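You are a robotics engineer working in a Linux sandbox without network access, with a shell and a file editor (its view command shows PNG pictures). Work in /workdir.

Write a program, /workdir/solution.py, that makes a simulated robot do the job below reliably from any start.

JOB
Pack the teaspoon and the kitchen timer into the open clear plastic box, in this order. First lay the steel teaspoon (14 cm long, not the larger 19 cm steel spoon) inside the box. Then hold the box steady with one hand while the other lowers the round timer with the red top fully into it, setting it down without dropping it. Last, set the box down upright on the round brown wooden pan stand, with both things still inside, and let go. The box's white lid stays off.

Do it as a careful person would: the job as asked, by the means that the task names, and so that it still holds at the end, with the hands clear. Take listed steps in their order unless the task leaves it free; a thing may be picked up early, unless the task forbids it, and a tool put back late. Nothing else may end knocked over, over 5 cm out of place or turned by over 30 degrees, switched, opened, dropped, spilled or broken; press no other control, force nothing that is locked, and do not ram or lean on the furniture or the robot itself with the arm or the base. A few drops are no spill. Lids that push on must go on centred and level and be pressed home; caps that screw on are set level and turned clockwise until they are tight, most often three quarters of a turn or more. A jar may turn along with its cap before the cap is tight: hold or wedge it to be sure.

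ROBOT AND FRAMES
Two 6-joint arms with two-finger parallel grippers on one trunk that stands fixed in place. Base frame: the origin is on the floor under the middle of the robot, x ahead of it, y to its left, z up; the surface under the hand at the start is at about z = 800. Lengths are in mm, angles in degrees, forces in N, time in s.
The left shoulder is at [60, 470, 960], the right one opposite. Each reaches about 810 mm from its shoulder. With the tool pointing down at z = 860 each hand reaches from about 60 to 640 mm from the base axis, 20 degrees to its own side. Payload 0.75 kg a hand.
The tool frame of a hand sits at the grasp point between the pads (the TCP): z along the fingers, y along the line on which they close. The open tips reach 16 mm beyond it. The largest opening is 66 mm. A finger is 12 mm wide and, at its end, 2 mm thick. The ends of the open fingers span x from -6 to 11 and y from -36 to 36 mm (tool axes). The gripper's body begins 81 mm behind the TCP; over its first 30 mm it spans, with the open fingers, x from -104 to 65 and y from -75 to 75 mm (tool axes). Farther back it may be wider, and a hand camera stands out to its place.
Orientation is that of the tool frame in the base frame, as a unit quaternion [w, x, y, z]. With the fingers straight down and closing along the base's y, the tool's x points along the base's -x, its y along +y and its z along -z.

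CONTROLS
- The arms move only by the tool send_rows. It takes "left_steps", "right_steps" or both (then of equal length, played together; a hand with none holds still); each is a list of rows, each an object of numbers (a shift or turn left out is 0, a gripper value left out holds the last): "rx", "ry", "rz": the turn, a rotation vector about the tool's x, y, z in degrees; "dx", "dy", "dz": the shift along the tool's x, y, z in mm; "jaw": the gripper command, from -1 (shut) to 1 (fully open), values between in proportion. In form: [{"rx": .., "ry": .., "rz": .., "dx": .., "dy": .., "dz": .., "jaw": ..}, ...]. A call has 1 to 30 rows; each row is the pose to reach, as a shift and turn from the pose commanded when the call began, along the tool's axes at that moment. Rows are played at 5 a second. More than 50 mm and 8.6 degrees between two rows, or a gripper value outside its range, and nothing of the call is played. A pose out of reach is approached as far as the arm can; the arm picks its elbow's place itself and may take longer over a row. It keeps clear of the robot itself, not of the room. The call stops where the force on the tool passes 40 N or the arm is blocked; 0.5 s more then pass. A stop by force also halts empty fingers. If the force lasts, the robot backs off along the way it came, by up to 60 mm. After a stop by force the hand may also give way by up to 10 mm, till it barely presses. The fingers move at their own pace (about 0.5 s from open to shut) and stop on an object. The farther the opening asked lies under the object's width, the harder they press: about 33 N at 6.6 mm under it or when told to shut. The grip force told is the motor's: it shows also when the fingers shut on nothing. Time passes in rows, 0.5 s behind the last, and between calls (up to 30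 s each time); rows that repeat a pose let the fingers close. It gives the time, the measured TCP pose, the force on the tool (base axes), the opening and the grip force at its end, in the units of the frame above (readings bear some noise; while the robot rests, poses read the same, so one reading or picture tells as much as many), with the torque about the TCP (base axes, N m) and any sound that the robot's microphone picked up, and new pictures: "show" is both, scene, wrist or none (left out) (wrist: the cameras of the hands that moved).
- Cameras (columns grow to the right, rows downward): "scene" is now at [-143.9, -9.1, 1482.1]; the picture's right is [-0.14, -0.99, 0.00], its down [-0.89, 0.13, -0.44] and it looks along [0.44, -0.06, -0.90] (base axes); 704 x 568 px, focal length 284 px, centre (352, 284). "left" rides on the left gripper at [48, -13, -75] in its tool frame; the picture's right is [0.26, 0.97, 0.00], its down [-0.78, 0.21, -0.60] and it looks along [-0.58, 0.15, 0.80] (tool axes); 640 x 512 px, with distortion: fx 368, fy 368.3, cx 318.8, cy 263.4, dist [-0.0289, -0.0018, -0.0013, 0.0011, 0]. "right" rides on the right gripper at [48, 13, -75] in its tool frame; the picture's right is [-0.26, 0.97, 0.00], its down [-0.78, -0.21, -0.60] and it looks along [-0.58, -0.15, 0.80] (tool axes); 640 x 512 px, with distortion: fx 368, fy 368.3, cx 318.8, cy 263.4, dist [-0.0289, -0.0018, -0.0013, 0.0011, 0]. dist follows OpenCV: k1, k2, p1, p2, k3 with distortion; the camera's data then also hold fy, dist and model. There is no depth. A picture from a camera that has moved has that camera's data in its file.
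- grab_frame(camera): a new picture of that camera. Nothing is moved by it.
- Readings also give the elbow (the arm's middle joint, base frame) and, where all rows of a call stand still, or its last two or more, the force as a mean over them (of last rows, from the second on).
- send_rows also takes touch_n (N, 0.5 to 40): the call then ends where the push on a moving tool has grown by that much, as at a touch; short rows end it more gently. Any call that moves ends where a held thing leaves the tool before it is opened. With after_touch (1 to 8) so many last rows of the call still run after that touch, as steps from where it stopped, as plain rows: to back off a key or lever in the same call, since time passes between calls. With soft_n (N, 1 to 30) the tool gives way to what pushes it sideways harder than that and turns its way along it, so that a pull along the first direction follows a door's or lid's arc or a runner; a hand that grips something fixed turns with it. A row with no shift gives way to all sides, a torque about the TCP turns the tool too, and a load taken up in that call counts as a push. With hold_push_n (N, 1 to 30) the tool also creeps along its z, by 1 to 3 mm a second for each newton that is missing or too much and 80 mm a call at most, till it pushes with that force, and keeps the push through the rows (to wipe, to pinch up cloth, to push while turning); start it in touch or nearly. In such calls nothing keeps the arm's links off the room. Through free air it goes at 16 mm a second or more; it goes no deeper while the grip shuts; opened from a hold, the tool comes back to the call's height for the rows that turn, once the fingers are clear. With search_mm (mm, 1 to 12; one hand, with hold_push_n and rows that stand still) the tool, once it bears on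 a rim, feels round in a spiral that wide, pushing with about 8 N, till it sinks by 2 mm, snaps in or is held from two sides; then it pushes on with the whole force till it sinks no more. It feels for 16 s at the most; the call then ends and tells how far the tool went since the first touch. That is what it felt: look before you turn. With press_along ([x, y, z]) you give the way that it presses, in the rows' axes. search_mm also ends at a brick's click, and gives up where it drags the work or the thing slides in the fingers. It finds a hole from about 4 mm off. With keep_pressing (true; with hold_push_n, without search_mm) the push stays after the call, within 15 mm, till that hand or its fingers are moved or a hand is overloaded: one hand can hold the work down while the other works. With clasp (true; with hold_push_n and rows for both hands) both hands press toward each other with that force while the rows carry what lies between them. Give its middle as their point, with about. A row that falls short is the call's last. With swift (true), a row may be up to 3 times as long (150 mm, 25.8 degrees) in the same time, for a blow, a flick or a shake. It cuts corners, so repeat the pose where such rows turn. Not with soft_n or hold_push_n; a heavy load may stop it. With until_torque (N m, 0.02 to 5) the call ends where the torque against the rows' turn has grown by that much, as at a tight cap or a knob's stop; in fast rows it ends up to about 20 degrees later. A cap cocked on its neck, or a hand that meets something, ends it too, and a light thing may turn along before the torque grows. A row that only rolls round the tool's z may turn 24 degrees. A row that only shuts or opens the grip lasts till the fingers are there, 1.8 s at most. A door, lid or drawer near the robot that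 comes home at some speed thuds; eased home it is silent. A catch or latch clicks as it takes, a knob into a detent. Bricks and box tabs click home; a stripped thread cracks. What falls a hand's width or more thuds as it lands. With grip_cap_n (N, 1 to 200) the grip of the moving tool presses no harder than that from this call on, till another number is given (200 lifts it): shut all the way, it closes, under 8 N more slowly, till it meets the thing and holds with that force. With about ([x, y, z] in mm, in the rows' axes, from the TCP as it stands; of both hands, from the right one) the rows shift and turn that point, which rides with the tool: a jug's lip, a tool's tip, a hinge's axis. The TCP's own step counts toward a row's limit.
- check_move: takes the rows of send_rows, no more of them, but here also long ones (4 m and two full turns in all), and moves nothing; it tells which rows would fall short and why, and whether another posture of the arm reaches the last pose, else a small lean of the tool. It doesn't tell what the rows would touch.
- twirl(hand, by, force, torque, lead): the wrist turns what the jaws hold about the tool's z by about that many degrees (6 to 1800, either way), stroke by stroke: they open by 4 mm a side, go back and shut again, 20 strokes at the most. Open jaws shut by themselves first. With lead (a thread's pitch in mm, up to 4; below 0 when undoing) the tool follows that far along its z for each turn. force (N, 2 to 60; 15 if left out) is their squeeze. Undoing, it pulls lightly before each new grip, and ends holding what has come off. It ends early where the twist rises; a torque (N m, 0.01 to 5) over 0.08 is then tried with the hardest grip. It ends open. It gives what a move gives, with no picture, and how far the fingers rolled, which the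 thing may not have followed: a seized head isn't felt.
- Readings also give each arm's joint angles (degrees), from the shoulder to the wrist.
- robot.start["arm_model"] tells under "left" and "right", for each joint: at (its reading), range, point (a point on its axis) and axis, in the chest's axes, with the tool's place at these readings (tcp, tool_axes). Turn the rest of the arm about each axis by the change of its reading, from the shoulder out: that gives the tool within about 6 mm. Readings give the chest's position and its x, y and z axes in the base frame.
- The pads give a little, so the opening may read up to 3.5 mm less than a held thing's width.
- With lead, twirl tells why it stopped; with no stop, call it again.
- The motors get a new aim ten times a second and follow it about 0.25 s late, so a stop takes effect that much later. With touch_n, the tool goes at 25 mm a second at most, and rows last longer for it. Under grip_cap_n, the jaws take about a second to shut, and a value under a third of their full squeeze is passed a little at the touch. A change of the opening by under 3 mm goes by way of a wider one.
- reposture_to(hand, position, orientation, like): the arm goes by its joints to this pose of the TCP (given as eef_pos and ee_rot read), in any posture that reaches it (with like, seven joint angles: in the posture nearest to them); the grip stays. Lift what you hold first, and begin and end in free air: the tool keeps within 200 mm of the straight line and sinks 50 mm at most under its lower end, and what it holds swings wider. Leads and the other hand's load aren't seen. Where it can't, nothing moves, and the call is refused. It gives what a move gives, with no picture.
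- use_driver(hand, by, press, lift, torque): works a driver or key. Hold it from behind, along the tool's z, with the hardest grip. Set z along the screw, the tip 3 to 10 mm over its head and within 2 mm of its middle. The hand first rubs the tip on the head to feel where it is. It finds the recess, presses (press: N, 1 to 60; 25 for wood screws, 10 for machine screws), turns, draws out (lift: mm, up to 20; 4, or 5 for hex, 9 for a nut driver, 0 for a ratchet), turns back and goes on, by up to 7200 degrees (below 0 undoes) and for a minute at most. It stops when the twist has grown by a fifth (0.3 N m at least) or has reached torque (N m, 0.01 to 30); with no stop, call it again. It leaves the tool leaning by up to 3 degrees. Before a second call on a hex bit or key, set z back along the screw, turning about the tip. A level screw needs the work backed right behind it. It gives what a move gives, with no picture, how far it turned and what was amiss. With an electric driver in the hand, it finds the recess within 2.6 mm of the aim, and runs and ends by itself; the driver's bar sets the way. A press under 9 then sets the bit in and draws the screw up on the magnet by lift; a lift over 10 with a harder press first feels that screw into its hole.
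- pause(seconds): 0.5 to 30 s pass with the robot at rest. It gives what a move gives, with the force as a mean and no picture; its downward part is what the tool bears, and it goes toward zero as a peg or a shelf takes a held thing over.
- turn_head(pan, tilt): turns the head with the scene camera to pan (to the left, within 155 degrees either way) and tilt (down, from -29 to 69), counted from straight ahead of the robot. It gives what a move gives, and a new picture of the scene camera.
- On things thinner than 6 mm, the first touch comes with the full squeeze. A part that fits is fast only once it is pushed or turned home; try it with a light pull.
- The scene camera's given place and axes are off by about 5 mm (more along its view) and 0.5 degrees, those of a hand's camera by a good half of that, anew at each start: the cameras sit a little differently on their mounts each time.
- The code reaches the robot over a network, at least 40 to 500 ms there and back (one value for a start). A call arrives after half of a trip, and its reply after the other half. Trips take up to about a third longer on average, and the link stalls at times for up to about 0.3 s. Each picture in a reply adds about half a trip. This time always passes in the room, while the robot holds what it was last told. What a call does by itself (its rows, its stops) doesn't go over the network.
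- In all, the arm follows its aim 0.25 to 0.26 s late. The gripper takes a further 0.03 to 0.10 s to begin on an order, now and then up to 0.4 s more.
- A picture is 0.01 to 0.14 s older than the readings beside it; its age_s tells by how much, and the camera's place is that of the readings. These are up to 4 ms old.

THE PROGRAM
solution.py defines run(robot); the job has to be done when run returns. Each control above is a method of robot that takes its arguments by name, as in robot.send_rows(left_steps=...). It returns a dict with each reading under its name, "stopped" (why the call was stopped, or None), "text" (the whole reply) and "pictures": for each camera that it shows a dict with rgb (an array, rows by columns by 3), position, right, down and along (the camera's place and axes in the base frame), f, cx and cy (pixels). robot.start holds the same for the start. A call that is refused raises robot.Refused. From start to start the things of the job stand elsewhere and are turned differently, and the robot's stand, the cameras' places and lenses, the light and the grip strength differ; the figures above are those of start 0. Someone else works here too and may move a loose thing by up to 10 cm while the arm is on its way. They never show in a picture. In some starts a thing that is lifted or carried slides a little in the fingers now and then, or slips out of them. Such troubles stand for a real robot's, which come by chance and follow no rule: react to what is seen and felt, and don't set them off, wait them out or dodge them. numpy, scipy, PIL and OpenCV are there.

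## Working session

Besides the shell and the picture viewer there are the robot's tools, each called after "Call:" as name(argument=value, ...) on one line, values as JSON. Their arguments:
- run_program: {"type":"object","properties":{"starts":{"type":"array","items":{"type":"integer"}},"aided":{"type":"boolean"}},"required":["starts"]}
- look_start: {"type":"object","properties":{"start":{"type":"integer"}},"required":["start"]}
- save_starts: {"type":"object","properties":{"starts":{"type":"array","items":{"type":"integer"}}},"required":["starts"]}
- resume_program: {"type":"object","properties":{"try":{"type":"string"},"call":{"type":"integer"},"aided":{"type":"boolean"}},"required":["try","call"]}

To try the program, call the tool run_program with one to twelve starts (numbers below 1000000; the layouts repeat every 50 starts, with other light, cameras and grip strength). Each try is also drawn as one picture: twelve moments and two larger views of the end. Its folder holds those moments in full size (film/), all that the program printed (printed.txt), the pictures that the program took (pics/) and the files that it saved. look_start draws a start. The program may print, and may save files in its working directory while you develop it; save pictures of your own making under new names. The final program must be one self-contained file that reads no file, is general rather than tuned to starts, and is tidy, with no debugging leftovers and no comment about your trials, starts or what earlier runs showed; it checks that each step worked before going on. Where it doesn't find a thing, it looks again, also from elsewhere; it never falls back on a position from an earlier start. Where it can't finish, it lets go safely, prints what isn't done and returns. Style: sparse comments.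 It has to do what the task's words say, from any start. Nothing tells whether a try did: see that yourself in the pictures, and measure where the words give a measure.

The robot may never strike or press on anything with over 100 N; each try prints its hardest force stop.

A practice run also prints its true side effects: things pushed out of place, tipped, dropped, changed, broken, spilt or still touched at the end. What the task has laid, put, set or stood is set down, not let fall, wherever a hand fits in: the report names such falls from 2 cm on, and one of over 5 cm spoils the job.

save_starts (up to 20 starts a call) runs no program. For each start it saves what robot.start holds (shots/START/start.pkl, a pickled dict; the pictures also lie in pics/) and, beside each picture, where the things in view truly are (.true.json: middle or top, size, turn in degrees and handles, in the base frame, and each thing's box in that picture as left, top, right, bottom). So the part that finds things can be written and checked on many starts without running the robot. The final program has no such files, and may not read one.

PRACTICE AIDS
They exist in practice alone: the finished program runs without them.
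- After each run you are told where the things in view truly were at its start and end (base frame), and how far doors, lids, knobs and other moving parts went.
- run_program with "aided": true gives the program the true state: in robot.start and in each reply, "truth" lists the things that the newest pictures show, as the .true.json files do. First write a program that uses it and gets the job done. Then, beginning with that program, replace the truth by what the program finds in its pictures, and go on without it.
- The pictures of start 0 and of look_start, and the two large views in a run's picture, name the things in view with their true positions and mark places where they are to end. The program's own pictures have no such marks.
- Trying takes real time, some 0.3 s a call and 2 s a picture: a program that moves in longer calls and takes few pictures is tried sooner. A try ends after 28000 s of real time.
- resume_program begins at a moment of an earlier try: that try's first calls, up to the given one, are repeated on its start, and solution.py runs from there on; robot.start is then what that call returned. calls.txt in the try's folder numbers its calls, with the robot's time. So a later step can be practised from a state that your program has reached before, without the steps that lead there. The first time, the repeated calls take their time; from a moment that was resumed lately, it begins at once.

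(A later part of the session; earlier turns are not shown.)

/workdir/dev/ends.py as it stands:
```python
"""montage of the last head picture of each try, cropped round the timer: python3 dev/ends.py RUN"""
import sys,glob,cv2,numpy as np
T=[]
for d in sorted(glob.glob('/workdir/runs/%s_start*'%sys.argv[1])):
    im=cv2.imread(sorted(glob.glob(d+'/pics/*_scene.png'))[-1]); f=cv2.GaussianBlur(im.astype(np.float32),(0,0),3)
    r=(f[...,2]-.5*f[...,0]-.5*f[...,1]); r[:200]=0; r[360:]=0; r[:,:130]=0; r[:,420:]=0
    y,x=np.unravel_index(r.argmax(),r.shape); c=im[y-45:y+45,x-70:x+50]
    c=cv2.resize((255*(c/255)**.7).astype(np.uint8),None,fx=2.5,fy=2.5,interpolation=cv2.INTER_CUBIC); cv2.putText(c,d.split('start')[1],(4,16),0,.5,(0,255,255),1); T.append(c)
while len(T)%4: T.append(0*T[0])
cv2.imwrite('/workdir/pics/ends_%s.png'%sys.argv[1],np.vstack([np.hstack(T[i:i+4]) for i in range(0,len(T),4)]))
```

View /workdir/pics/ends_036.png

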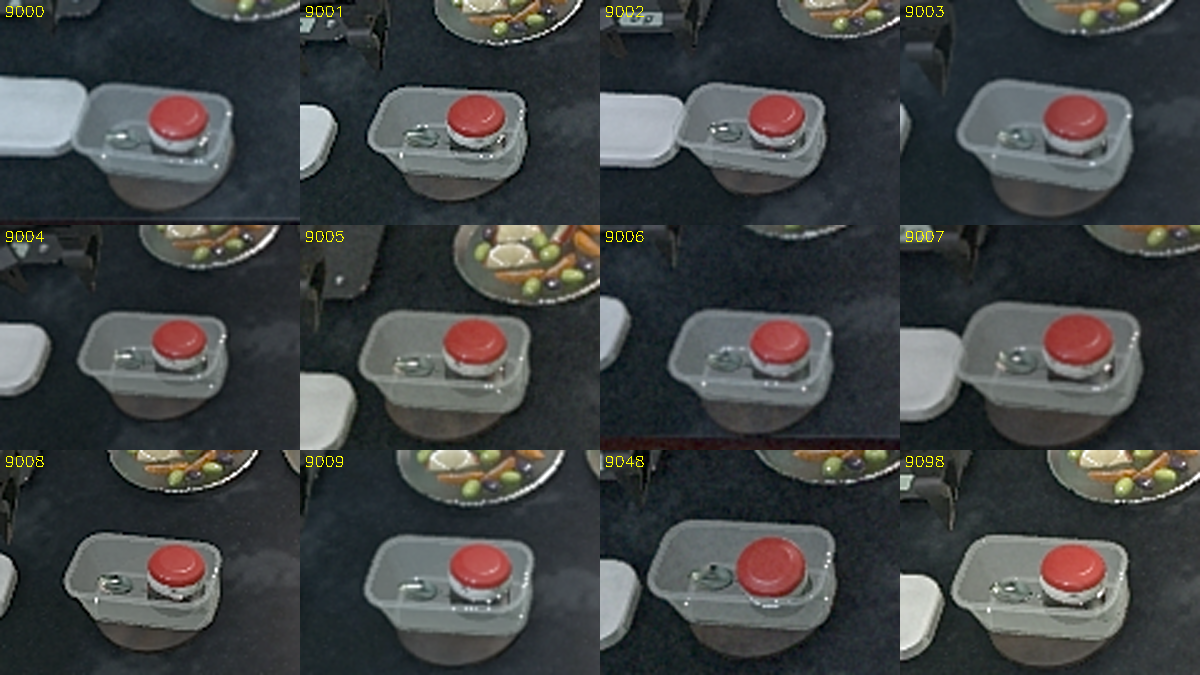

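Call:
run_program(starts=[9010,9011,9013,9015,9018,9020,9022,9023,9027,9029,9036,9192])

```text
start 9010: the program ran to its end; ended at 206 s after 121 calls; force stops 0; side effects: none; picture: runs/037_start9010/film.png
truly, at the start (base frame, mm): teaspoon middle [336.0, 161.0, 807.0], turned -142.0 degrees; food box middle [383.0, -18.0, 830.0], turned -160.0 degrees; kitchen timer middle [479.0, -317.0, 817.0], turned 46.0 degrees; wooden pan stand middle [451.0, 317.0, 807.0], turned -9.0 degrees; banana slice middle [602.0, 47.0, 818.0], turned 30.0 degrees; black grape middle [587.0, 220.0, 812.0], turned -111.0 degrees; banana slice middle [592.0, 13.0, 818.0], turned -84.0 degrees; green grape middle [599.0, 198.0, 812.0], turned 82.0 degrees; green grape middle [582.0, 243.0, 812.0], turned -24.0 degrees; banana slice middle [602.0, 46.0, 809.0], turned 21.0 degrees; banana slice middle [593.0, 11.0, 809.0], turned -76.0 degrees; black grape middle [616.0, 182.0, 812.0], turned 69.0 degrees; dial middle [479.0, -317.0, 848.0], turned to 0.0 degrees (shut 0.0, open 355.0); banana slice middle [596.0, -32.0, 818.0], turned -41.0 degrees; orange segment middle [615.0, 213.0, 812.0], turned 141.0 degrees; banana slice middle [596.0, -31.0, 809.0], turned -35.0 degrees
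truly, at the end (base frame, mm): teaspoon middle [445.0, 316.0, 824.0], turned 73.0 degrees; food box middle [445.0, 314.0, 843.0], turned -96.0 degrees; kitchen timer middle [445.0, 291.0, 841.0], turned 39.0 degrees; wooden pan stand middle [451.0, 317.0, 806.0], turned -9.0 degrees; dial middle [448.0, 284.0, 870.0], turned to 0.2 degrees (shut 0.0, open 355.0); lid middle [400.0, 499.0, 813.0], turned -90.0 degrees; green grape middle [582.0, 243.0, 812.0], turned -24.0 degrees; black grape middle [587.0, 220.0, 812.0], turned -111.0 degrees; orange segment middle [604.0, 261.0, 811.0], turned 95.0 degrees; left burner knob middle [579.0, -547.0, 856.0], turned to 0.0 degrees (shut 0.0, open 140.0); green grape middle [599.0, 198.0, 812.0], turned 82.0 degrees; green grape middle [640.0, 309.0, 812.0], turned -23.0 degrees; apple wedge middle [635.0, 275.0, 813.0], turned -82.0 degrees; orange segment middle [615.0, 213.0, 812.0], turned 141.0 degrees; black grape middle [616.0, 182.0, 812.0], turned 69.0 degrees; green grape middle [639.0, 228.0, 812.0], turned -51.0 degrees
truly, parts that move: dial turns from 0 (shut) to 355 (open) degrees: 0 at the start, 0 to 0.3 on the way, 0.2 at the end; kitchen scale tare button slides from 0 (shut) to 2 (open) mm: -0 at the start, -0 to -0 on the way, -0 at the end; left burner knob turns from 0 (shut) to 140 (open) degrees: 0 at the start, 0 to 0 on the way, 0 at the end; top drawer slides from 0 (shut) to 665 (open) mm: 0 at the start, 0 to 0 on the way, 0 at the end
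The box stands on the pan stand with the teaspoon and the timer in it.

start 9011: the program ran to its end; ended at 233 s after 131 calls; force stops 0; side effects: none; picture: runs/037_start9011/film.png
truly, at the start (base frame, mm): teaspoon middle [402.0, 66.0, 807.0], turned -1.0 degrees; food box middle [352.0, -74.0, 830.0], turned -32.0 degrees; kitchen timer middle [340.0, -297.0, 817.0], turned 151.0 degrees; wooden pan stand middle [297.0, 208.0, 807.0], turned 98.0 degrees; dial middle [340.0, -297.0, 848.0], turned to 0.0 degrees (shut 0.0, open 355.0); black grape middle [537.0, 220.0, 812.0], turned -111.0 degrees; green grape middle [549.0, 198.0, 812.0], turned 82.0 degrees; green grape middle [532.0, 243.0, 812.0], turned -24.0 degrees; banana slice middle [552.0, 47.0, 818.0], turned 30.0 degrees; banana slice middle [542.0, 13.0, 818.0], turned -84.0 degrees; banana slice middle [552.0, 47.0, 809.0], turned 21.0 degrees; black grape middle [566.0, 182.0, 812.0], turned 69.0 degrees; banana slice middle [543.0, 11.0, 809.0], turned -76.0 degrees; orange segment middle [565.0, 213.0, 812.0], turned 141.0 degrees; orange segment middle [554.0, 262.0, 811.0], turned 95.0 degrees; banana slice middle [546.0, -32.0, 818.0], turned -41.0 degrees
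truly, at the end (base frame, mm): teaspoon middle [296.0, 207.0, 824.0], turned 75.0 degrees; food box middle [294.0, 206.0, 843.0], turned -98.0 degrees; kitchen timer middle [288.0, 183.0, 841.0], turned 146.0 degrees; wooden pan stand middle [297.0, 208.0, 806.0], turned 98.0 degrees; dial middle [283.0, 179.0, 871.0], turned to 0.1 degrees (shut 0.0, open 355.0); lid middle [350.0, 499.0, 813.0], turned -90.0 degrees; green grape middle [532.0, 243.0, 812.0], turned -24.0 degrees; orange segment middle [554.0, 262.0, 811.0], turned 95.0 degrees; black grape middle [537.0, 220.0, 812.0], turned -111.0 degrees; left burner knob middle [529.0, -547.0, 856.0], turned to 0.0 degrees (shut 0.0, open 140.0); green grape middle [590.0, 309.0, 812.0], turned -23.0 degrees; green grape middle [549.0, 198.0, 812.0], turned 82.0 degrees; apple wedge middle [584.0, 276.0, 813.0], turned -82.0 degrees; orange segment middle [565.0, 213.0, 812.0], turned 141.0 degrees; green grape middle [589.0, 228.0, 812.0], turned -51.0 degrees; black grape middle [566.0, 182.0, 812.0], turned 69.0 degrees
truly, parts that move: dial turns from 0 (shut) to 355 (open) degrees: 0 at the start, 0 to 0.1 on the way, 0.1 at the end; left burner knob turns from 0 (shut) to 140 (open) degrees: 0 at the start, 0 to 0 on the way, 0 at the end; top drawer slides from 0 (shut) to 665 (open) mm: 0 at the start, 0 to 0 on the way, 0 at the end
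Setback: the box is not where it was.
The box stands on the pan stand with the teaspoon and the timer in it.

start 9013: the program ran to its end; ended at 192 s after 126 calls; force stops 0; side effects: none; picture: runs/037_start9013/film.png
truly, at the start (base frame, mm): teaspoon middle [378.0, 106.0, 807.0], turned -177.0 degrees; food box middle [358.0, -4.0, 830.0], turned 5.0 degrees; kitchen timer middle [261.0, -222.0, 817.0], turned 59.0 degrees; wooden pan stand middle [279.0, 280.0, 807.0], turned -7.0 degrees; dial middle [261.0, -222.0, 848.0], turned to 0.0 degrees (shut 0.0, open 355.0); banana slice middle [546.0, -32.0, 818.0], turned -41.0 degrees; banana slice middle [542.0, 13.0, 818.0], turned -84.0 degrees; banana slice middle [546.0, -31.0, 809.0], turned -35.0 degrees; banana slice middle [543.0, 11.0, 809.0], turned -76.0 degrees; banana slice middle [552.0, 47.0, 818.0], turned 30.0 degrees; banana slice middle [552.0, 46.0, 809.0], turned 21.0 degrees; banana slice middle [577.0, -7.0, 816.0], turned -34.0 degrees; banana slice middle [573.0, -5.0, 808.0], turned -27.0 degrees; spoilt banana slice middle [584.0, -60.0, 809.0], turned 96.0 degrees; green grape middle [532.0, 243.0, 812.0], turned -24.0 degrees; black grape middle [537.0, 220.0, 812.0], turned -111.0 degrees
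truly, at the end (base frame, mm): teaspoon middle [275.0, 278.0, 824.0], turned 72.0 degrees; food box middle [277.0, 276.0, 843.0], turned 84.0 degrees; kitchen timer middle [276.0, 251.0, 840.0], turned 55.0 degrees; wooden pan stand middle [279.0, 280.0, 806.0], turned -7.0 degrees; dial middle [279.0, 244.0, 870.0], turned to 0.0 degrees (shut 0.0, open 355.0); lid middle [350.0, 499.0, 813.0], turned -90.0 degrees; green grape middle [532.0, 243.0, 812.0], turned -24.0 degrees; orange segment middle [554.0, 261.0, 811.0], turned 95.0 degrees; black grape middle [537.0, 220.0, 812.0], turned -111.0 degrees; left burner knob middle [529.0, -547.0, 856.0], turned to 0.0 degrees (shut 0.0, open 140.0); green grape middle [590.0, 309.0, 812.0], turned -23.0 degrees; green grape middle [549.0, 198.0, 812.0], turned 82.0 degrees; apple wedge middle [585.0, 275.0, 813.0], turned -82.0 degrees; orange segment middle [565.0, 213.0, 812.0], turned 141.0 degrees; green grape middle [589.0, 228.0, 812.0], turned -51.0 degrees; black grape middle [566.0, 182.0, 812.0], turned 69.0 degrees
truly, parts that move: dial turns from 0 (shut) to 355 (open) degrees: 0 at the start, 0 to 0 on the way, 0 at the end; left burner knob turns from 0 (shut) to 140 (open) degrees: 0 at the start, 0 to 0 on the way, 0 at the end; top drawer slides from 0 (shut) to 665 (open) mm: 0 at the start, 0 to 0 on the way, 0 at the end
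The box stands on the pan stand with the teaspoon and the timer in it.

start 9015: the program ran to its end; ended at 152 s after 97 calls; force stops 0; side effects: none; picture: runs/037_start9015/film.png
truly, at the start (base frame, mm): teaspoon middle [385.0, 180.0, 807.0], turned 173.0 degrees; food box middle [353.0, 22.0, 830.0], turned 99.0 degrees; kitchen timer middle [325.0, -175.0, 817.0], turned 68.0 degrees; wooden pan stand middle [376.0, 326.0, 807.0], turned -12.0 degrees; dial middle [325.0, -175.0, 848.0], turned to 0.0 degrees (shut 0.0, open 355.0); black grape middle [537.0, 270.0, 812.0], turned -111.0 degrees; green grape middle [532.0, 293.0, 812.0], turned -24.0 degrees; green grape middle [549.0, 248.0, 812.0], turned 82.0 degrees; black grape middle [566.0, 232.0, 812.0], turned 69.0 degrees; orange segment middle [565.0, 263.0, 812.0], turned 141.0 degrees; orange segment middle [554.0, 311.0, 811.0], turned 95.0 degrees; banana slice middle [552.0, 97.0, 818.0], turned 30.0 degrees; green grape middle [589.0, 278.0, 812.0], turned -51.0 degrees; banana slice middle [552.0, 96.0, 809.0], turned 21.0 degrees; banana slice middle [542.0, 63.0, 818.0], turned -84.0 degrees; apple wedge middle [585.0, 325.0, 813.0], turned -82.0 degrees
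truly, at the end (base frame, mm): teaspoon middle [375.0, 325.0, 824.0], turned 84.0 degrees; food box middle [377.0, 324.0, 843.0], turned 96.0 degrees; kitchen timer middle [382.0, 301.0, 841.0], turned 72.0 degrees; wooden pan stand middle [376.0, 326.0, 806.0], turned -12.0 degrees; dial middle [387.0, 295.0, 870.0], turned to 0.0 degrees (shut 0.0, open 355.0); lid middle [350.0, 549.0, 813.0], turned -90.0 degrees; green grape middle [532.0, 293.0, 812.0], turned -24.0 degrees; left burner knob middle [529.0, -497.0, 856.0], turned to 0.0 degrees (shut 0.0, open 140.0); black grape middle [537.0, 270.0, 812.0], turned -111.0 degrees; orange segment middle [554.0, 311.0, 811.0], turned 95.0 degrees; green grape middle [549.0, 248.0, 812.0], turned 82.0 degrees; kitchen scale tare button middle [534.0, 515.0, 819.0], slid to -0.0 (shut 0.0, open 2.0); orange segment middle [565.0, 263.0, 812.0], turned 141.0 degrees; apple wedge middle [585.0, 325.0, 813.0], turned -82.0 degrees; green grape middle [590.0, 359.0, 812.0], turned -23.0 degrees; black grape middle [566.0, 232.0, 812.0], turned 69.0 degrees
truly, parts that move: dial turns from 0 (shut) to 355 (open) degrees: 0 at the start, 0 to 0.2 on the way, 0 at the end; left burner knob turns from 0 (shut) to 140 (open) degrees: 0 at the start, 0 to 0 on the way, 0 at the end; kitchen scale tare button slides from 0 (shut) to 2 (open) mm: -0 at the start, -0 to -0 on the way, -0 at the end; top drawer slides from 0 (shut) to 665 (open) mm: 0 at the start, 0 to 0 on the way, 0 at the end
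The box stands on the pan stand with the teaspoon and the timer in it.

start 9018: the program ran to its end; ended at 208 s after 134 calls; force stops 0; side effects: none; picture: runs/037_start9018/film.png
truly, at the start (base frame, mm): teaspoon middle [483.0, 95.0, 807.0], turned 129.0 degrees; food box middle [389.0, -126.0, 830.0], turned -9.0 degrees; kitchen timer middle [500.0, -323.0, 817.0], turned -24.0 degrees; wooden pan stand middle [442.0, 304.0, 807.0], turned -73.0 degrees; dial middle [500.0, -323.0, 848.0], turned to 0.0 degrees (shut 0.0, open 355.0); round cake mould middle [645.0, -235.0, 829.0], turned -90.0 degrees; banana slice middle [596.0, -32.0, 818.0], turned -41.0 degrees; banana slice middle [592.0, 13.0, 818.0], turned -84.0 degrees; banana slice middle [596.0, -31.0, 809.0], turned -35.0 degrees; banana slice middle [602.0, 47.0, 818.0], turned 30.0 degrees; banana slice middle [593.0, 11.0, 809.0], turned -76.0 degrees; banana slice middle [602.0, 47.0, 809.0], turned 21.0 degrees; spoilt banana slice middle [634.0, -60.0, 809.0], turned 96.0 degrees; black grape middle [587.0, 220.0, 812.0], turned -111.0 degrees; green grape middle [599.0, 198.0, 812.0], turned 82.0 degrees; left burner knob middle [579.0, -547.0, 856.0], turned to 0.0 degrees (shut 0.0, open 140.0)
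truly, at the end (base frame, mm): teaspoon middle [433.0, 302.0, 824.0], turned 74.0 degrees; food box middle [435.0, 300.0, 843.0], turned -95.0 degrees; kitchen timer middle [436.0, 278.0, 841.0], turned -27.0 degrees; wooden pan stand middle [442.0, 304.0, 806.0], turned -73.0 degrees; dial middle [440.0, 271.0, 870.0], turned to 0.1 degrees (shut 0.0, open 355.0); lid middle [400.0, 499.0, 813.0], turned -90.0 degrees; green grape middle [582.0, 243.0, 812.0], turned -24.0 degrees; left burner knob middle [579.0, -547.0, 856.0], turned to 0.0 degrees (shut 0.0, open 140.0); black grape middle [587.0, 220.0, 812.0], turned -111.0 degrees; orange segment middle [604.0, 262.0, 811.0], turned 95.0 degrees; green grape middle [599.0, 198.0, 812.0], turned 82.0 degrees; green grape middle [640.0, 309.0, 812.0], turned -23.0 degrees; apple wedge middle [634.0, 276.0, 813.0], turned -82.0 degrees; orange segment middle [615.0, 213.0, 812.0], turned 141.0 degrees; round cake mould middle [645.0, -235.0, 829.0], turned -90.0 degrees; black grape middle [616.0, 182.0, 812.0], turned 69.0 degrees
truly, parts that move: dial turns from 0 (shut) to 355 (open) degrees: 0 at the start, 0 to 0.3 on the way, 0.1 at the end; left burner knob turns from 0 (shut) to 140 (open) degrees: 0 at the start, 0 to 0 on the way, 0 at the end; top drawer slides from 0 (shut) to 665 (open) mm: 0 at the start, 0 to 0 on the way, 0 at the end
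Setback: the teaspoon is not where it was.
The box stands on the pan stand with the teaspoon and the timer in it.

start 9020: the program ran to its end; ended at 187 s after 122 calls; force stops 0; side effects: none; picture: runs/037_start9020/film.png
truly, at the start (base frame, mm): teaspoon middle [266.0, 42.0, 807.0], turned -95.0 degrees; food box middle [390.0, 40.0, 830.0], turned 49.0 degrees; kitchen timer middle [373.0, -158.0, 817.0], turned 121.0 degrees; wooden pan stand middle [413.0, 233.0, 807.0], turned -4.0 degrees; dial middle [373.0, -158.0, 848.0], turned to 0.0 degrees (shut 0.0, open 355.0); banana slice middle [546.0, 18.0, 818.0], turned -41.0 degrees; banana slice middle [546.0, 19.0, 809.0], turned -35.0 degrees; banana slice middle [542.0, 63.0, 818.0], turned -84.0 degrees; black grape middle [537.0, 270.0, 812.0], turned -111.0 degrees; green grape middle [532.0, 293.0, 812.0], turned -24.0 degrees; green grape middle [549.0, 248.0, 812.0], turned 82.0 degrees; banana slice middle [543.0, 61.0, 809.0], turned -76.0 degrees; banana slice middle [552.0, 97.0, 818.0], turned 30.0 degrees; black grape middle [566.0, 232.0, 812.0], turned 69.0 degrees; banana slice middle [552.0, 96.0, 809.0], turned 21.0 degrees; orange segment middle [565.0, 263.0, 812.0], turned 141.0 degrees
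truly, at the end (base frame, mm): teaspoon middle [411.0, 234.0, 824.0], turned 73.0 degrees; food box middle [413.0, 232.0, 843.0], turned 85.0 degrees; kitchen timer middle [414.0, 209.0, 841.0], turned 123.0 degrees; wooden pan stand middle [413.0, 233.0, 806.0], turned -4.0 degrees; dial middle [417.0, 202.0, 870.0], turned to -0.0 degrees (shut 0.0, open 355.0); lid middle [350.0, 549.0, 813.0], turned -90.0 degrees; left burner knob middle [529.0, -497.0, 856.0], turned to 0.0 degrees (shut 0.0, open 140.0); green grape middle [532.0, 293.0, 812.0], turned -24.0 degrees; black grape middle [537.0, 270.0, 812.0], turned -111.0 degrees; orange segment middle [554.0, 311.0, 811.0], turned 95.0 degrees; green grape middle [549.0, 248.0, 812.0], turned 82.0 degrees; orange segment middle [565.0, 263.0, 812.0], turned 141.0 degrees; apple wedge middle [585.0, 325.0, 813.0], turned -82.0 degrees; black grape middle [566.0, 232.0, 812.0], turned 69.0 degrees; green grape middle [589.0, 278.0, 812.0], turned -51.0 degrees; steel plate of wedges and grapes middle [605.0, 290.0, 809.0], turned -90.0 degrees
truly, parts that move: dial turns from 0 (shut) to 355 (open) degrees: 0 at the start, 0 to 0.2 on the way, -0 at the end; left burner knob turns from 0 (shut) to 140 (open) degrees: 0 at the start, 0 to 0 on the way, 0 at the end
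The box stands on the pan stand with the teaspoon and the timer in it.

start 9022: the program ran to its end; ended at 201 s after 132 calls; force stops 0; side effects: none; picture: runs/037_start9022/film.png
truly, at the start (base frame, mm): teaspoon middle [276.0, 53.0, 807.0], turned -137.0 degrees; food box middle [409.0, -82.0, 830.0], turned -91.0 degrees; kitchen timer middle [379.0, -215.0, 817.0], turned 102.0 degrees; wooden pan stand middle [373.0, 217.0, 807.0], turned -97.0 degrees; dial middle [379.0, -215.0, 848.0], turned to 0.0 degrees (shut 0.0, open 355.0); banana slice middle [546.0, -82.0, 818.0], turned -41.0 degrees; banana slice middle [546.0, -81.0, 809.0], turned -35.0 degrees; banana slice middle [542.0, -37.0, 818.0], turned -84.0 degrees; banana slice middle [543.0, -39.0, 809.0], turned -76.0 degrees; banana slice middle [577.0, -57.0, 816.0], turned -34.0 degrees; banana slice middle [552.0, -3.0, 818.0], turned 30.0 degrees; spoilt banana slice middle [584.0, -110.0, 809.0], turned 96.0 degrees; banana slice middle [573.0, -55.0, 808.0], turned -27.0 degrees; banana slice middle [552.0, -3.0, 809.0], turned 21.0 degrees; mango cube middle [604.0, -87.0, 825.0], turned -153.0 degrees; mango cube middle [608.0, -60.0, 826.0], turned 87.0 degrees
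truly, at the end (base frame, mm): teaspoon middle [369.0, 221.0, 824.0], turned 77.0 degrees; food box middle [371.0, 220.0, 843.0], turned -93.0 degrees; kitchen timer middle [374.0, 196.0, 841.0], turned 96.0 degrees; wooden pan stand middle [373.0, 217.0, 806.0], turned -97.0 degrees; lid middle [350.0, 449.0, 813.0], turned -90.0 degrees; dial middle [377.0, 190.0, 870.0], turned to -0.0 degrees (shut 0.0, open 355.0); green grape middle [532.0, 193.0, 812.0], turned -24.0 degrees; orange segment middle [554.0, 212.0, 811.0], turned 95.0 degrees; round cake mould middle [595.0, -285.0, 829.0], turned -90.0 degrees; black grape middle [537.0, 170.0, 812.0], turned -111.0 degrees; green grape middle [590.0, 259.0, 812.0], turned -23.0 degrees; apple wedge middle [584.0, 226.0, 813.0], turned -82.0 degrees; left burner knob middle [529.0, -597.0, 856.0], turned to 0.0 degrees (shut 0.0, open 140.0); green grape middle [549.0, 148.0, 812.0], turned 82.0 degrees; orange segment middle [565.0, 163.0, 812.0], turned 141.0 degrees; black grape middle [623.0, 258.0, 812.0], turned -6.0 degrees
truly, parts that move: dial turns from 0 (shut) to 355 (open) degrees: 0 at the start, 0 to 0.1 on the way, -0 at the end; left burner knob turns from 0 (shut) to 140 (open) degrees: 0 at the start, 0 to 0 on the way, 0 at the end; kitchen scale tare button slides from 0 (shut) to 2 (open) mm: -0 at the start, -0 to -0 on the way, -0 at the end; top drawer slides from 0 (shut) to 665 (open) mm: 0 at the start, 0 to 0 on the way, 0 at the end
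Setback: the teaspoon is not where it was.
The box stands on the pan stand with the teaspoon and the timer in it.

start 9023: the program ran to its end; ended at 229 s after 125 calls; force stops 0; side effects: none; picture: runs/037_start9023/film.png
truly, at the start (base frame, mm): teaspoon middle [375.0, -7.0, 807.0], turned -11.0 degrees; food box middle [442.0, -126.0, 830.0], turned 25.0 degrees; kitchen timer middle [400.0, -318.0, 817.0], turned 55.0 degrees; wooden pan stand middle [380.0, 261.0, 807.0], turned -180.0 degrees; dial middle [400.0, -318.0, 848.0], turned to 0.0 degrees (shut 0.0, open 355.0); black grape middle [587.0, 170.0, 812.0], turned -111.0 degrees; green grape middle [582.0, 193.0, 812.0], turned -24.0 degrees; green grape middle [599.0, 148.0, 812.0], turned 82.0 degrees; banana slice middle [602.0, -3.0, 818.0], turned 30.0 degrees; banana slice middle [592.0, -37.0, 818.0], turned -84.0 degrees; banana slice middle [602.0, -4.0, 809.0], turned 21.0 degrees; black grape middle [616.0, 132.0, 812.0], turned 69.0 degrees; orange segment middle [615.0, 163.0, 812.0], turned 141.0 degrees; banana slice middle [596.0, -82.0, 818.0], turned -41.0 degrees; orange segment middle [604.0, 211.0, 811.0], turned 95.0 degrees; banana slice middle [596.0, -81.0, 809.0], turned -35.0 degrees
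truly, at the end (base frame, mm): teaspoon middle [375.0, 258.0, 824.0], turned 74.0 degrees; food box middle [376.0, 257.0, 843.0], turned 83.0 degrees; kitchen timer middle [376.0, 232.0, 841.0], turned 52.0 degrees; wooden pan stand middle [380.0, 261.0, 806.0], turned -180.0 degrees; dial middle [379.0, 226.0, 870.0], turned to -0.0 degrees (shut 0.0, open 355.0); lid middle [400.0, 449.0, 813.0], turned -90.0 degrees; orange segment middle [604.0, 211.0, 811.0], turned 95.0 degrees; round cake mould middle [645.0, -285.0, 829.0], turned -90.0 degrees; apple wedge middle [635.0, 225.0, 813.0], turned -82.0 degrees; left burner knob middle [579.0, -597.0, 856.0], turned to 0.0 degrees (shut 0.0, open 140.0); orange segment middle [615.0, 163.0, 812.0], turned 141.0 degrees; kitchen scale middle [670.0, 470.0, 809.0], turned -90.0 degrees; steel plate of wedges and grapes middle [655.0, 190.0, 809.0], turned -90.0 degrees; apple wedge middle [679.0, 222.0, 812.0], turned -74.0 degrees; banana slice middle [596.0, -82.0, 818.0], turned -41.0 degrees; orange segment middle [656.0, 136.0, 811.0], turned 41.0 degrees
truly, parts that move: dial turns from 0 (shut) to 355 (open) degrees: 0 at the start, 0 to 0 on the way, -0 at the end; left burner knob turns from 0 (shut) to 140 (open) degrees: 0 at the start, 0 to 0 on the way, 0 at the end; top drawer slides from 0 (shut) to 665 (open) mm: 0 at the start, 0 to 0 on the way, 0 at the end
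The box stands on the pan stand with the teaspoon and the timer in it.

start 9027: the program ran to its end; ended at 192 s after 120 calls; force stops 0; side effects: none; picture: runs/037_start9027/film.png
truly, at the start (base frame, mm): teaspoon middle [356.0, 77.0, 807.0], turned -152.0 degrees; food box middle [391.0, -87.0, 830.0], turned -48.0 degrees; kitchen timer middle [412.0, -290.0, 817.0], turned -144.0 degrees; wooden pan stand middle [336.0, 220.0, 807.0], turned 179.0 degrees; dial middle [412.0, -290.0, 848.0], turned to 0.0 degrees (shut 0.0, open 355.0); black grape middle [587.0, 220.0, 812.0], turned -111.0 degrees; banana slice middle [602.0, 47.0, 818.0], turned 30.0 degrees; green grape middle [582.0, 243.0, 812.0], turned -24.0 degrees; green grape middle [599.0, 198.0, 812.0], turned 82.0 degrees; banana slice middle [592.0, 13.0, 818.0], turned -84.0 degrees; banana slice middle [602.0, 46.0, 809.0], turned 21.0 degrees; banana slice middle [593.0, 11.0, 809.0], turned -76.0 degrees; black grape middle [616.0, 182.0, 812.0], turned 69.0 degrees; orange segment middle [615.0, 213.0, 812.0], turned 141.0 degrees; banana slice middle [596.0, -32.0, 818.0], turned -41.0 degrees; orange segment middle [604.0, 261.0, 811.0], turned 95.0 degrees
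truly, at the end (base frame, mm): teaspoon middle [332.0, 218.0, 824.0], turned 76.0 degrees; food box middle [331.0, 217.0, 843.0], turned -94.0 degrees; kitchen timer middle [333.0, 197.0, 842.0], turned -137.0 degrees; wooden pan stand middle [336.0, 220.0, 806.0], turned 179.0 degrees; dial middle [336.0, 191.0, 872.0], turned to 0.0 degrees (shut 0.0, open 355.0); lid middle [400.0, 499.0, 813.0], turned -90.0 degrees; green grape middle [582.0, 243.0, 812.0], turned -24.0 degrees; black grape middle [587.0, 220.0, 812.0], turned -111.0 degrees; orange segment middle [604.0, 261.0, 811.0], turned 95.0 degrees; left burner knob middle [579.0, -547.0, 856.0], turned to 0.0 degrees (shut 0.0, open 140.0); green grape middle [599.0, 198.0, 812.0], turned 82.0 degrees; green grape middle [640.0, 309.0, 812.0], turned -23.0 degrees; apple wedge middle [635.0, 275.0, 813.0], turned -82.0 degrees; orange segment middle [615.0, 213.0, 812.0], turned 141.0 degrees; black grape middle [616.0, 182.0, 812.0], turned 69.0 degrees; green grape middle [639.0, 228.0, 812.0], turned -51.0 degrees
truly, parts that move: dial turns from 0 (shut) to 355 (open) degrees: 0 at the start, 0 to 0.1 on the way, 0 at the end; kitchen scale tare button slides from 0 (shut) to 2 (open) mm: -0 at the start, -0 to -0 on the way, -0 at the end; left burner knob turns from 0 (shut) to 140 (open) degrees: 0 at the start, 0 to 0 on the way, 0 at the end; top drawer slides from 0 (shut) to 665 (open) mm: 0 at the start, 0 to 0 on the way, 0 at the end
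The box stands on the pan stand with the teaspoon and the timer in it.

start 9029: the program ran to its end; ended at 213 s after 121 calls; force stops 0; side effects: none; picture: runs/037_start9029/film.png
truly, at the start (base frame, mm): teaspoon middle [325.0, 28.0, 807.0], turned -11.0 degrees; food box middle [323.0, -91.0, 830.0], turned 155.0 degrees; kitchen timer middle [332.0, -316.0, 817.0], turned 46.0 degrees; wooden pan stand middle [339.0, 188.0, 807.0], turned 178.0 degrees; dial middle [332.0, -316.0, 848.0], turned to 0.0 degrees (shut 0.0, open 355.0); banana slice middle [546.0, -82.0, 818.0], turned -41.0 degrees; banana slice middle [546.0, -81.0, 809.0], turned -35.0 degrees; banana slice middle [542.0, -37.0, 818.0], turned -84.0 degrees; round cake mould middle [595.0, -285.0, 829.0], turned -90.0 degrees; spoilt banana slice middle [584.0, -110.0, 809.0], turned 96.0 degrees; banana slice middle [543.0, -39.0, 809.0], turned -76.0 degrees; banana slice middle [577.0, -57.0, 816.0], turned -34.0 degrees; mango cube middle [604.0, -87.0, 825.0], turned -153.0 degrees; banana slice middle [573.0, -55.0, 808.0], turned -27.0 degrees; banana slice middle [552.0, -3.0, 818.0], turned 30.0 degrees; mango cube middle [604.0, -89.0, 812.0], turned -151.0 degrees
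truly, at the end (base frame, mm): teaspoon middle [331.0, 188.0, 824.0], turned 73.0 degrees; food box middle [333.0, 186.0, 843.0], turned 83.0 degrees; kitchen timer middle [334.0, 163.0, 841.0], turned 36.0 degrees; wooden pan stand middle [339.0, 188.0, 806.0], turned 178.0 degrees; lid middle [350.0, 449.0, 813.0], turned -90.0 degrees; dial middle [337.0, 157.0, 871.0], turned to -0.0 degrees (shut 0.0, open 355.0); orange segment middle [554.0, 211.0, 811.0], turned 95.0 degrees; round cake mould middle [595.0, -285.0, 829.0], turned -90.0 degrees; apple wedge middle [585.0, 225.0, 813.0], turned -82.0 degrees; orange segment middle [565.0, 163.0, 812.0], turned 141.0 degrees; kitchen scale middle [620.0, 470.0, 809.0], turned -90.0 degrees; steel plate of wedges and grapes middle [605.0, 190.0, 809.0], turned -90.0 degrees; apple wedge middle [629.0, 222.0, 812.0], turned -74.0 degrees; banana slice middle [546.0, -82.0, 818.0], turned -41.0 degrees; orange segment middle [606.0, 136.0, 811.0], turned 41.0 degrees; apple wedge middle [660.0, 231.0, 811.0], turned -52.0 degrees
truly, parts that move: dial turns from 0 (shut) to 355 (open) degrees: 0 at the start, 0 to 0.3 on the way, -0 at the end; left burner knob turns from 0 (shut) to 140 (open) degrees: 0 at the start, 0 to 0 on the way, 0 at the end; top drawer slides from 0 (shut) to 665 (open) mm: 0 at the start, 0 to 0 on the way, 0 at the end
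The box stands on the pan stand with the teaspoon and the timer in it.

start 9036: the program ran to its end; ended at 200 s after 121 calls; force stops 0; side effects: none; picture: runs/037_start9036/film.png
truly, at the start (base frame, mm): teaspoon middle [358.0, 60.0, 807.0], turned -1.0 degrees; food box middle [325.0, -80.0, 830.0], turned -19.0 degrees; kitchen timer middle [397.0, -225.0, 817.0], turned -157.0 degrees; wooden pan stand middle [386.0, 239.0, 807.0], turned 85.0 degrees; dial middle [397.0, -225.0, 848.0], turned to 0.0 degrees (shut 0.0, open 355.0); black grape middle [537.0, 220.0, 812.0], turned -111.0 degrees; green grape middle [549.0, 198.0, 812.0], turned 82.0 degrees; banana slice middle [552.0, 47.0, 818.0], turned 30.0 degrees; green grape middle [532.0, 243.0, 812.0], turned -24.0 degrees; banana slice middle [542.0, 13.0, 818.0], turned -84.0 degrees; banana slice middle [552.0, 47.0, 809.0], turned 21.0 degrees; black grape middle [566.0, 182.0, 812.0], turned 69.0 degrees; banana slice middle [543.0, 11.0, 809.0], turned -76.0 degrees; orange segment middle [565.0, 213.0, 812.0], turned 141.0 degrees; orange segment middle [554.0, 262.0, 811.0], turned 95.0 degrees; banana slice middle [546.0, -32.0, 818.0], turned -41.0 degrees
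truly, at the end (base frame, mm): teaspoon middle [382.0, 234.0, 824.0], turned 75.0 degrees; food box middle [384.0, 233.0, 843.0], turned -96.0 degrees; kitchen timer middle [384.0, 209.0, 841.0], turned -154.0 degrees; wooden pan stand middle [386.0, 239.0, 806.0], turned 85.0 degrees; dial middle [388.0, 202.0, 870.0], turned to 0.2 degrees (shut 0.0, open 355.0); lid middle [350.0, 499.0, 813.0], turned -90.0 degrees; orange segment middle [554.0, 262.0, 811.0], turned 95.0 degrees; black grape middle [537.0, 220.0, 812.0], turned -111.0 degrees; left burner knob middle [529.0, -547.0, 856.0], turned to 0.0 degrees (shut 0.0, open 140.0); apple wedge middle [584.0, 276.0, 813.0], turned -82.0 degrees; green grape middle [549.0, 198.0, 812.0], turned 82.0 degrees; orange segment middle [565.0, 213.0, 812.0], turned 141.0 degrees; round cake mould middle [595.0, -235.0, 829.0], turned -90.0 degrees; green grape middle [589.0, 228.0, 812.0], turned -51.0 degrees; steel plate of wedges and grapes middle [605.0, 240.0, 809.0], turned -90.0 degrees; apple wedge middle [629.0, 273.0, 812.0], turned -74.0 degrees
truly, parts that move: dial turns from 0 (shut) to 355 (open) degrees: 0 at the start, 0 to 0.2 on the way, 0.2 at the end; left burner knob turns from 0 (shut) to 140 (open) degrees: 0 at the start, 0 to 0 on the way, 0 at the end; top drawer slides from 0 (shut) to 665 (open) mm: 0 at the start, 0 to 0 on the way, 0 at the end
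The box stands on the pan stand with the teaspoon and the timer in it.

start 9192: the program ran to its end; ended at 228 s after 132 calls; force stops 0; side effects: none; picture: runs/037_start9192/film.png
truly, at the start (base frame, mm): teaspoon middle [473.0, 112.0, 807.0], turned -93.0 degrees; food box middle [347.0, -88.0, 830.0], turned 146.0 degrees; kitchen timer middle [375.0, -241.0, 817.0], turned -175.0 degrees; wooden pan stand middle [339.0, 113.0, 807.0], turned -62.0 degrees; dial middle [375.0, -241.0, 848.0], turned to 0.0 degrees (shut 0.0, open 355.0); banana slice middle [546.0, -32.0, 818.0], turned -41.0 degrees; banana slice middle [546.0, -31.0, 809.0], turned -35.0 degrees; banana slice middle [542.0, 13.0, 818.0], turned -84.0 degrees; banana slice middle [543.0, 11.0, 809.0], turned -76.0 degrees; round cake mould middle [595.0, -235.0, 829.0], turned -90.0 degrees; spoilt banana slice middle [584.0, -60.0, 809.0], turned 96.0 degrees; banana slice middle [577.0, -7.0, 816.0], turned -34.0 degrees; mango cube middle [604.0, -37.0, 825.0], turned -153.0 degrees; banana slice middle [573.0, -5.0, 808.0], turned -27.0 degrees; banana slice middle [552.0, 47.0, 818.0], turned 30.0 degrees; mango cube middle [604.0, -39.0, 812.0], turned -151.0 degrees
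truly, at the end (base frame, mm): teaspoon middle [336.0, 114.0, 824.0], turned 73.0 degrees; food box middle [338.0, 112.0, 843.0], turned 83.0 degrees; kitchen timer middle [338.0, 88.0, 841.0], turned -178.0 degrees; wooden pan stand middle [339.0, 113.0, 806.0], turned -62.0 degrees; lid middle [350.0, 499.0, 813.0], turned -90.0 degrees; dial middle [341.0, 82.0, 870.0], turned to 0.0 degrees (shut 0.0, open 355.0); orange segment middle [554.0, 262.0, 811.0], turned 95.0 degrees; left burner knob middle [529.0, -547.0, 856.0], turned to 0.0 degrees (shut 0.0, open 140.0); apple wedge middle [584.0, 276.0, 813.0], turned -82.0 degrees; orange segment middle [565.0, 213.0, 812.0], turned 141.0 degrees; round cake mould middle [595.0, -235.0, 829.0], turned -90.0 degrees; steel plate of wedges and grapes middle [605.0, 240.0, 809.0], turned -90.0 degrees; apple wedge middle [629.0, 273.0, 812.0], turned -74.0 degrees; orange segment middle [606.0, 186.0, 811.0], turned 41.0 degrees; apple wedge middle [630.0, 215.0, 814.0], turned 163.0 degrees; kitchen scale middle [620.0, 520.0, 809.0], turned -90.0 degrees
truly, parts that move: dial turns from 0 (shut) to 355 (open) degrees: 0 at the start, 0 to 0.1 on the way, 0 at the end; left burner knob turns from 0 (shut) to 140 (open) degrees: 0 at the start, 0 to 0 on the way, 0 at the end; top drawer slides from 0 (shut) to 665 (open) mm: 0 at the start, 0 to 0 on the way, 0 at the end
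Setback: the box is not where it was.
The box stands on the pan stand with the teaspoon and the timer in it.
```

```bash
cd /workdir; python3 dev/ends.py 037; md5sum solution.py dev/solution_036.py runs/037_start9192/solution.py; grep -c Setback runs/03[67]_start*/printed.txt | grep -v ':0' | wc -l; cat runs/03[67]_start*/printed.txt | sort | uniq -c; grep -n "open(\|pickle\|truth\|imwrite" solution.py; grep -n "print(" solution.py; cat dev/moved.py
```

```text
165a73c4852c4f0e8a14a6c8304da78f  solution.py
165a73c4852c4f0e8a14a6c8304da78f  dev/solution_036.py
165a73c4852c4f0e8a14a6c8304da78f  runs/037_start9192/solution.py
9
      5 Setback: the box is not where it was.
      4 Setback: the teaspoon is not where it was.
     24 The box stands on the pan stand with the teaspoon and the timer in it.
1320:                print("Not as asked: the timer fell into the box instead of being set down.")
1343:                print("The box stands on the pan stand with the teaspoon and the timer in it.")
1346:            print(f"Setback: {setback}.")
1354:    print("Not done:", ", ".join(left_out + ["the box is not properly on the pan stand."]))
import pickle,sys,re,numpy as np
for d in sys.argv[1:]:
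    try: st,L=pickle.load(open(d+'/log.pkl','rb'))
    except Exception: continue
    txt=open(d+'/log.txt').read(); ph=[(int(c),n) for n,c in re.findall(r'== (\w+) #(\d+)',txt)]
    last={t['name']:t for t in st['truth']}; o=[]; held=-99
    for i,(n,k,r) in enumerate(L,1):
        for t in r.get('truth') or []:
            nm=t['name']
            if nm not in ('wooden pan stand','lid'): continue
            if nm in last and np.linalg.norm(np.subtract(t['centre'],last[nm]['centre']))>4: o.append('#%d %s %s %s'%(i,[p[1] for p in ph if p[0]<i][-1:],nm,np.subtract(t['centre'],last[nm]['centre'])))
            last[nm]=t
    if o: print(d[5:],*o)
```

View /workdir/pics/ends_037.png

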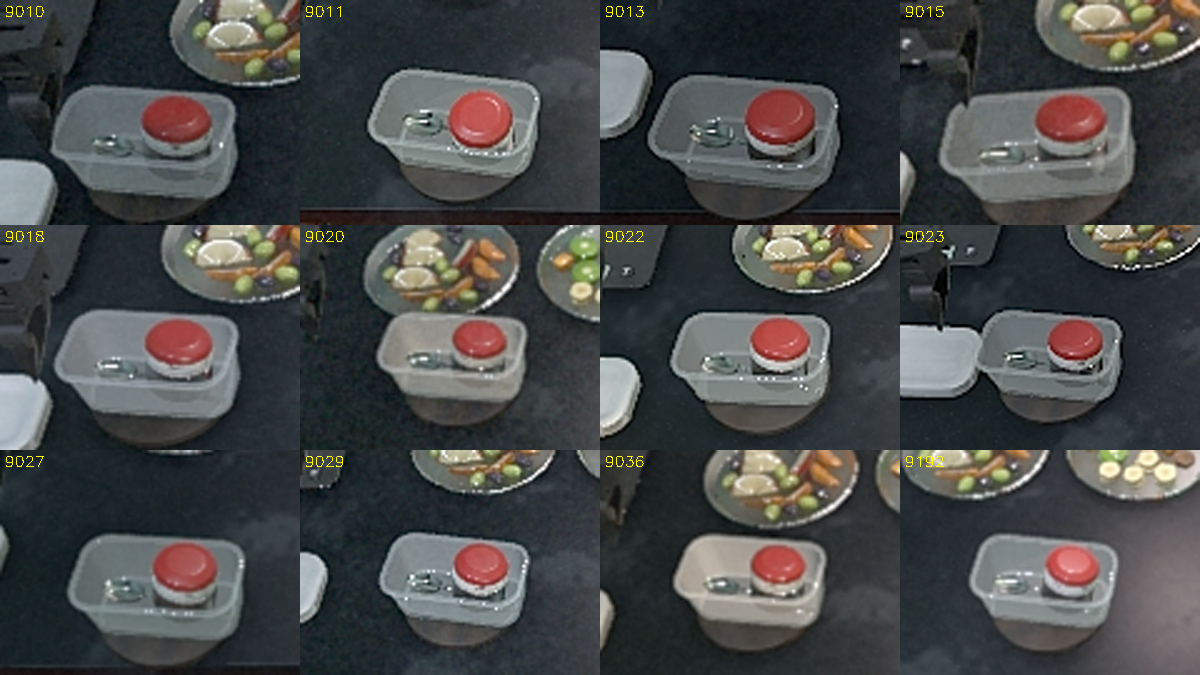

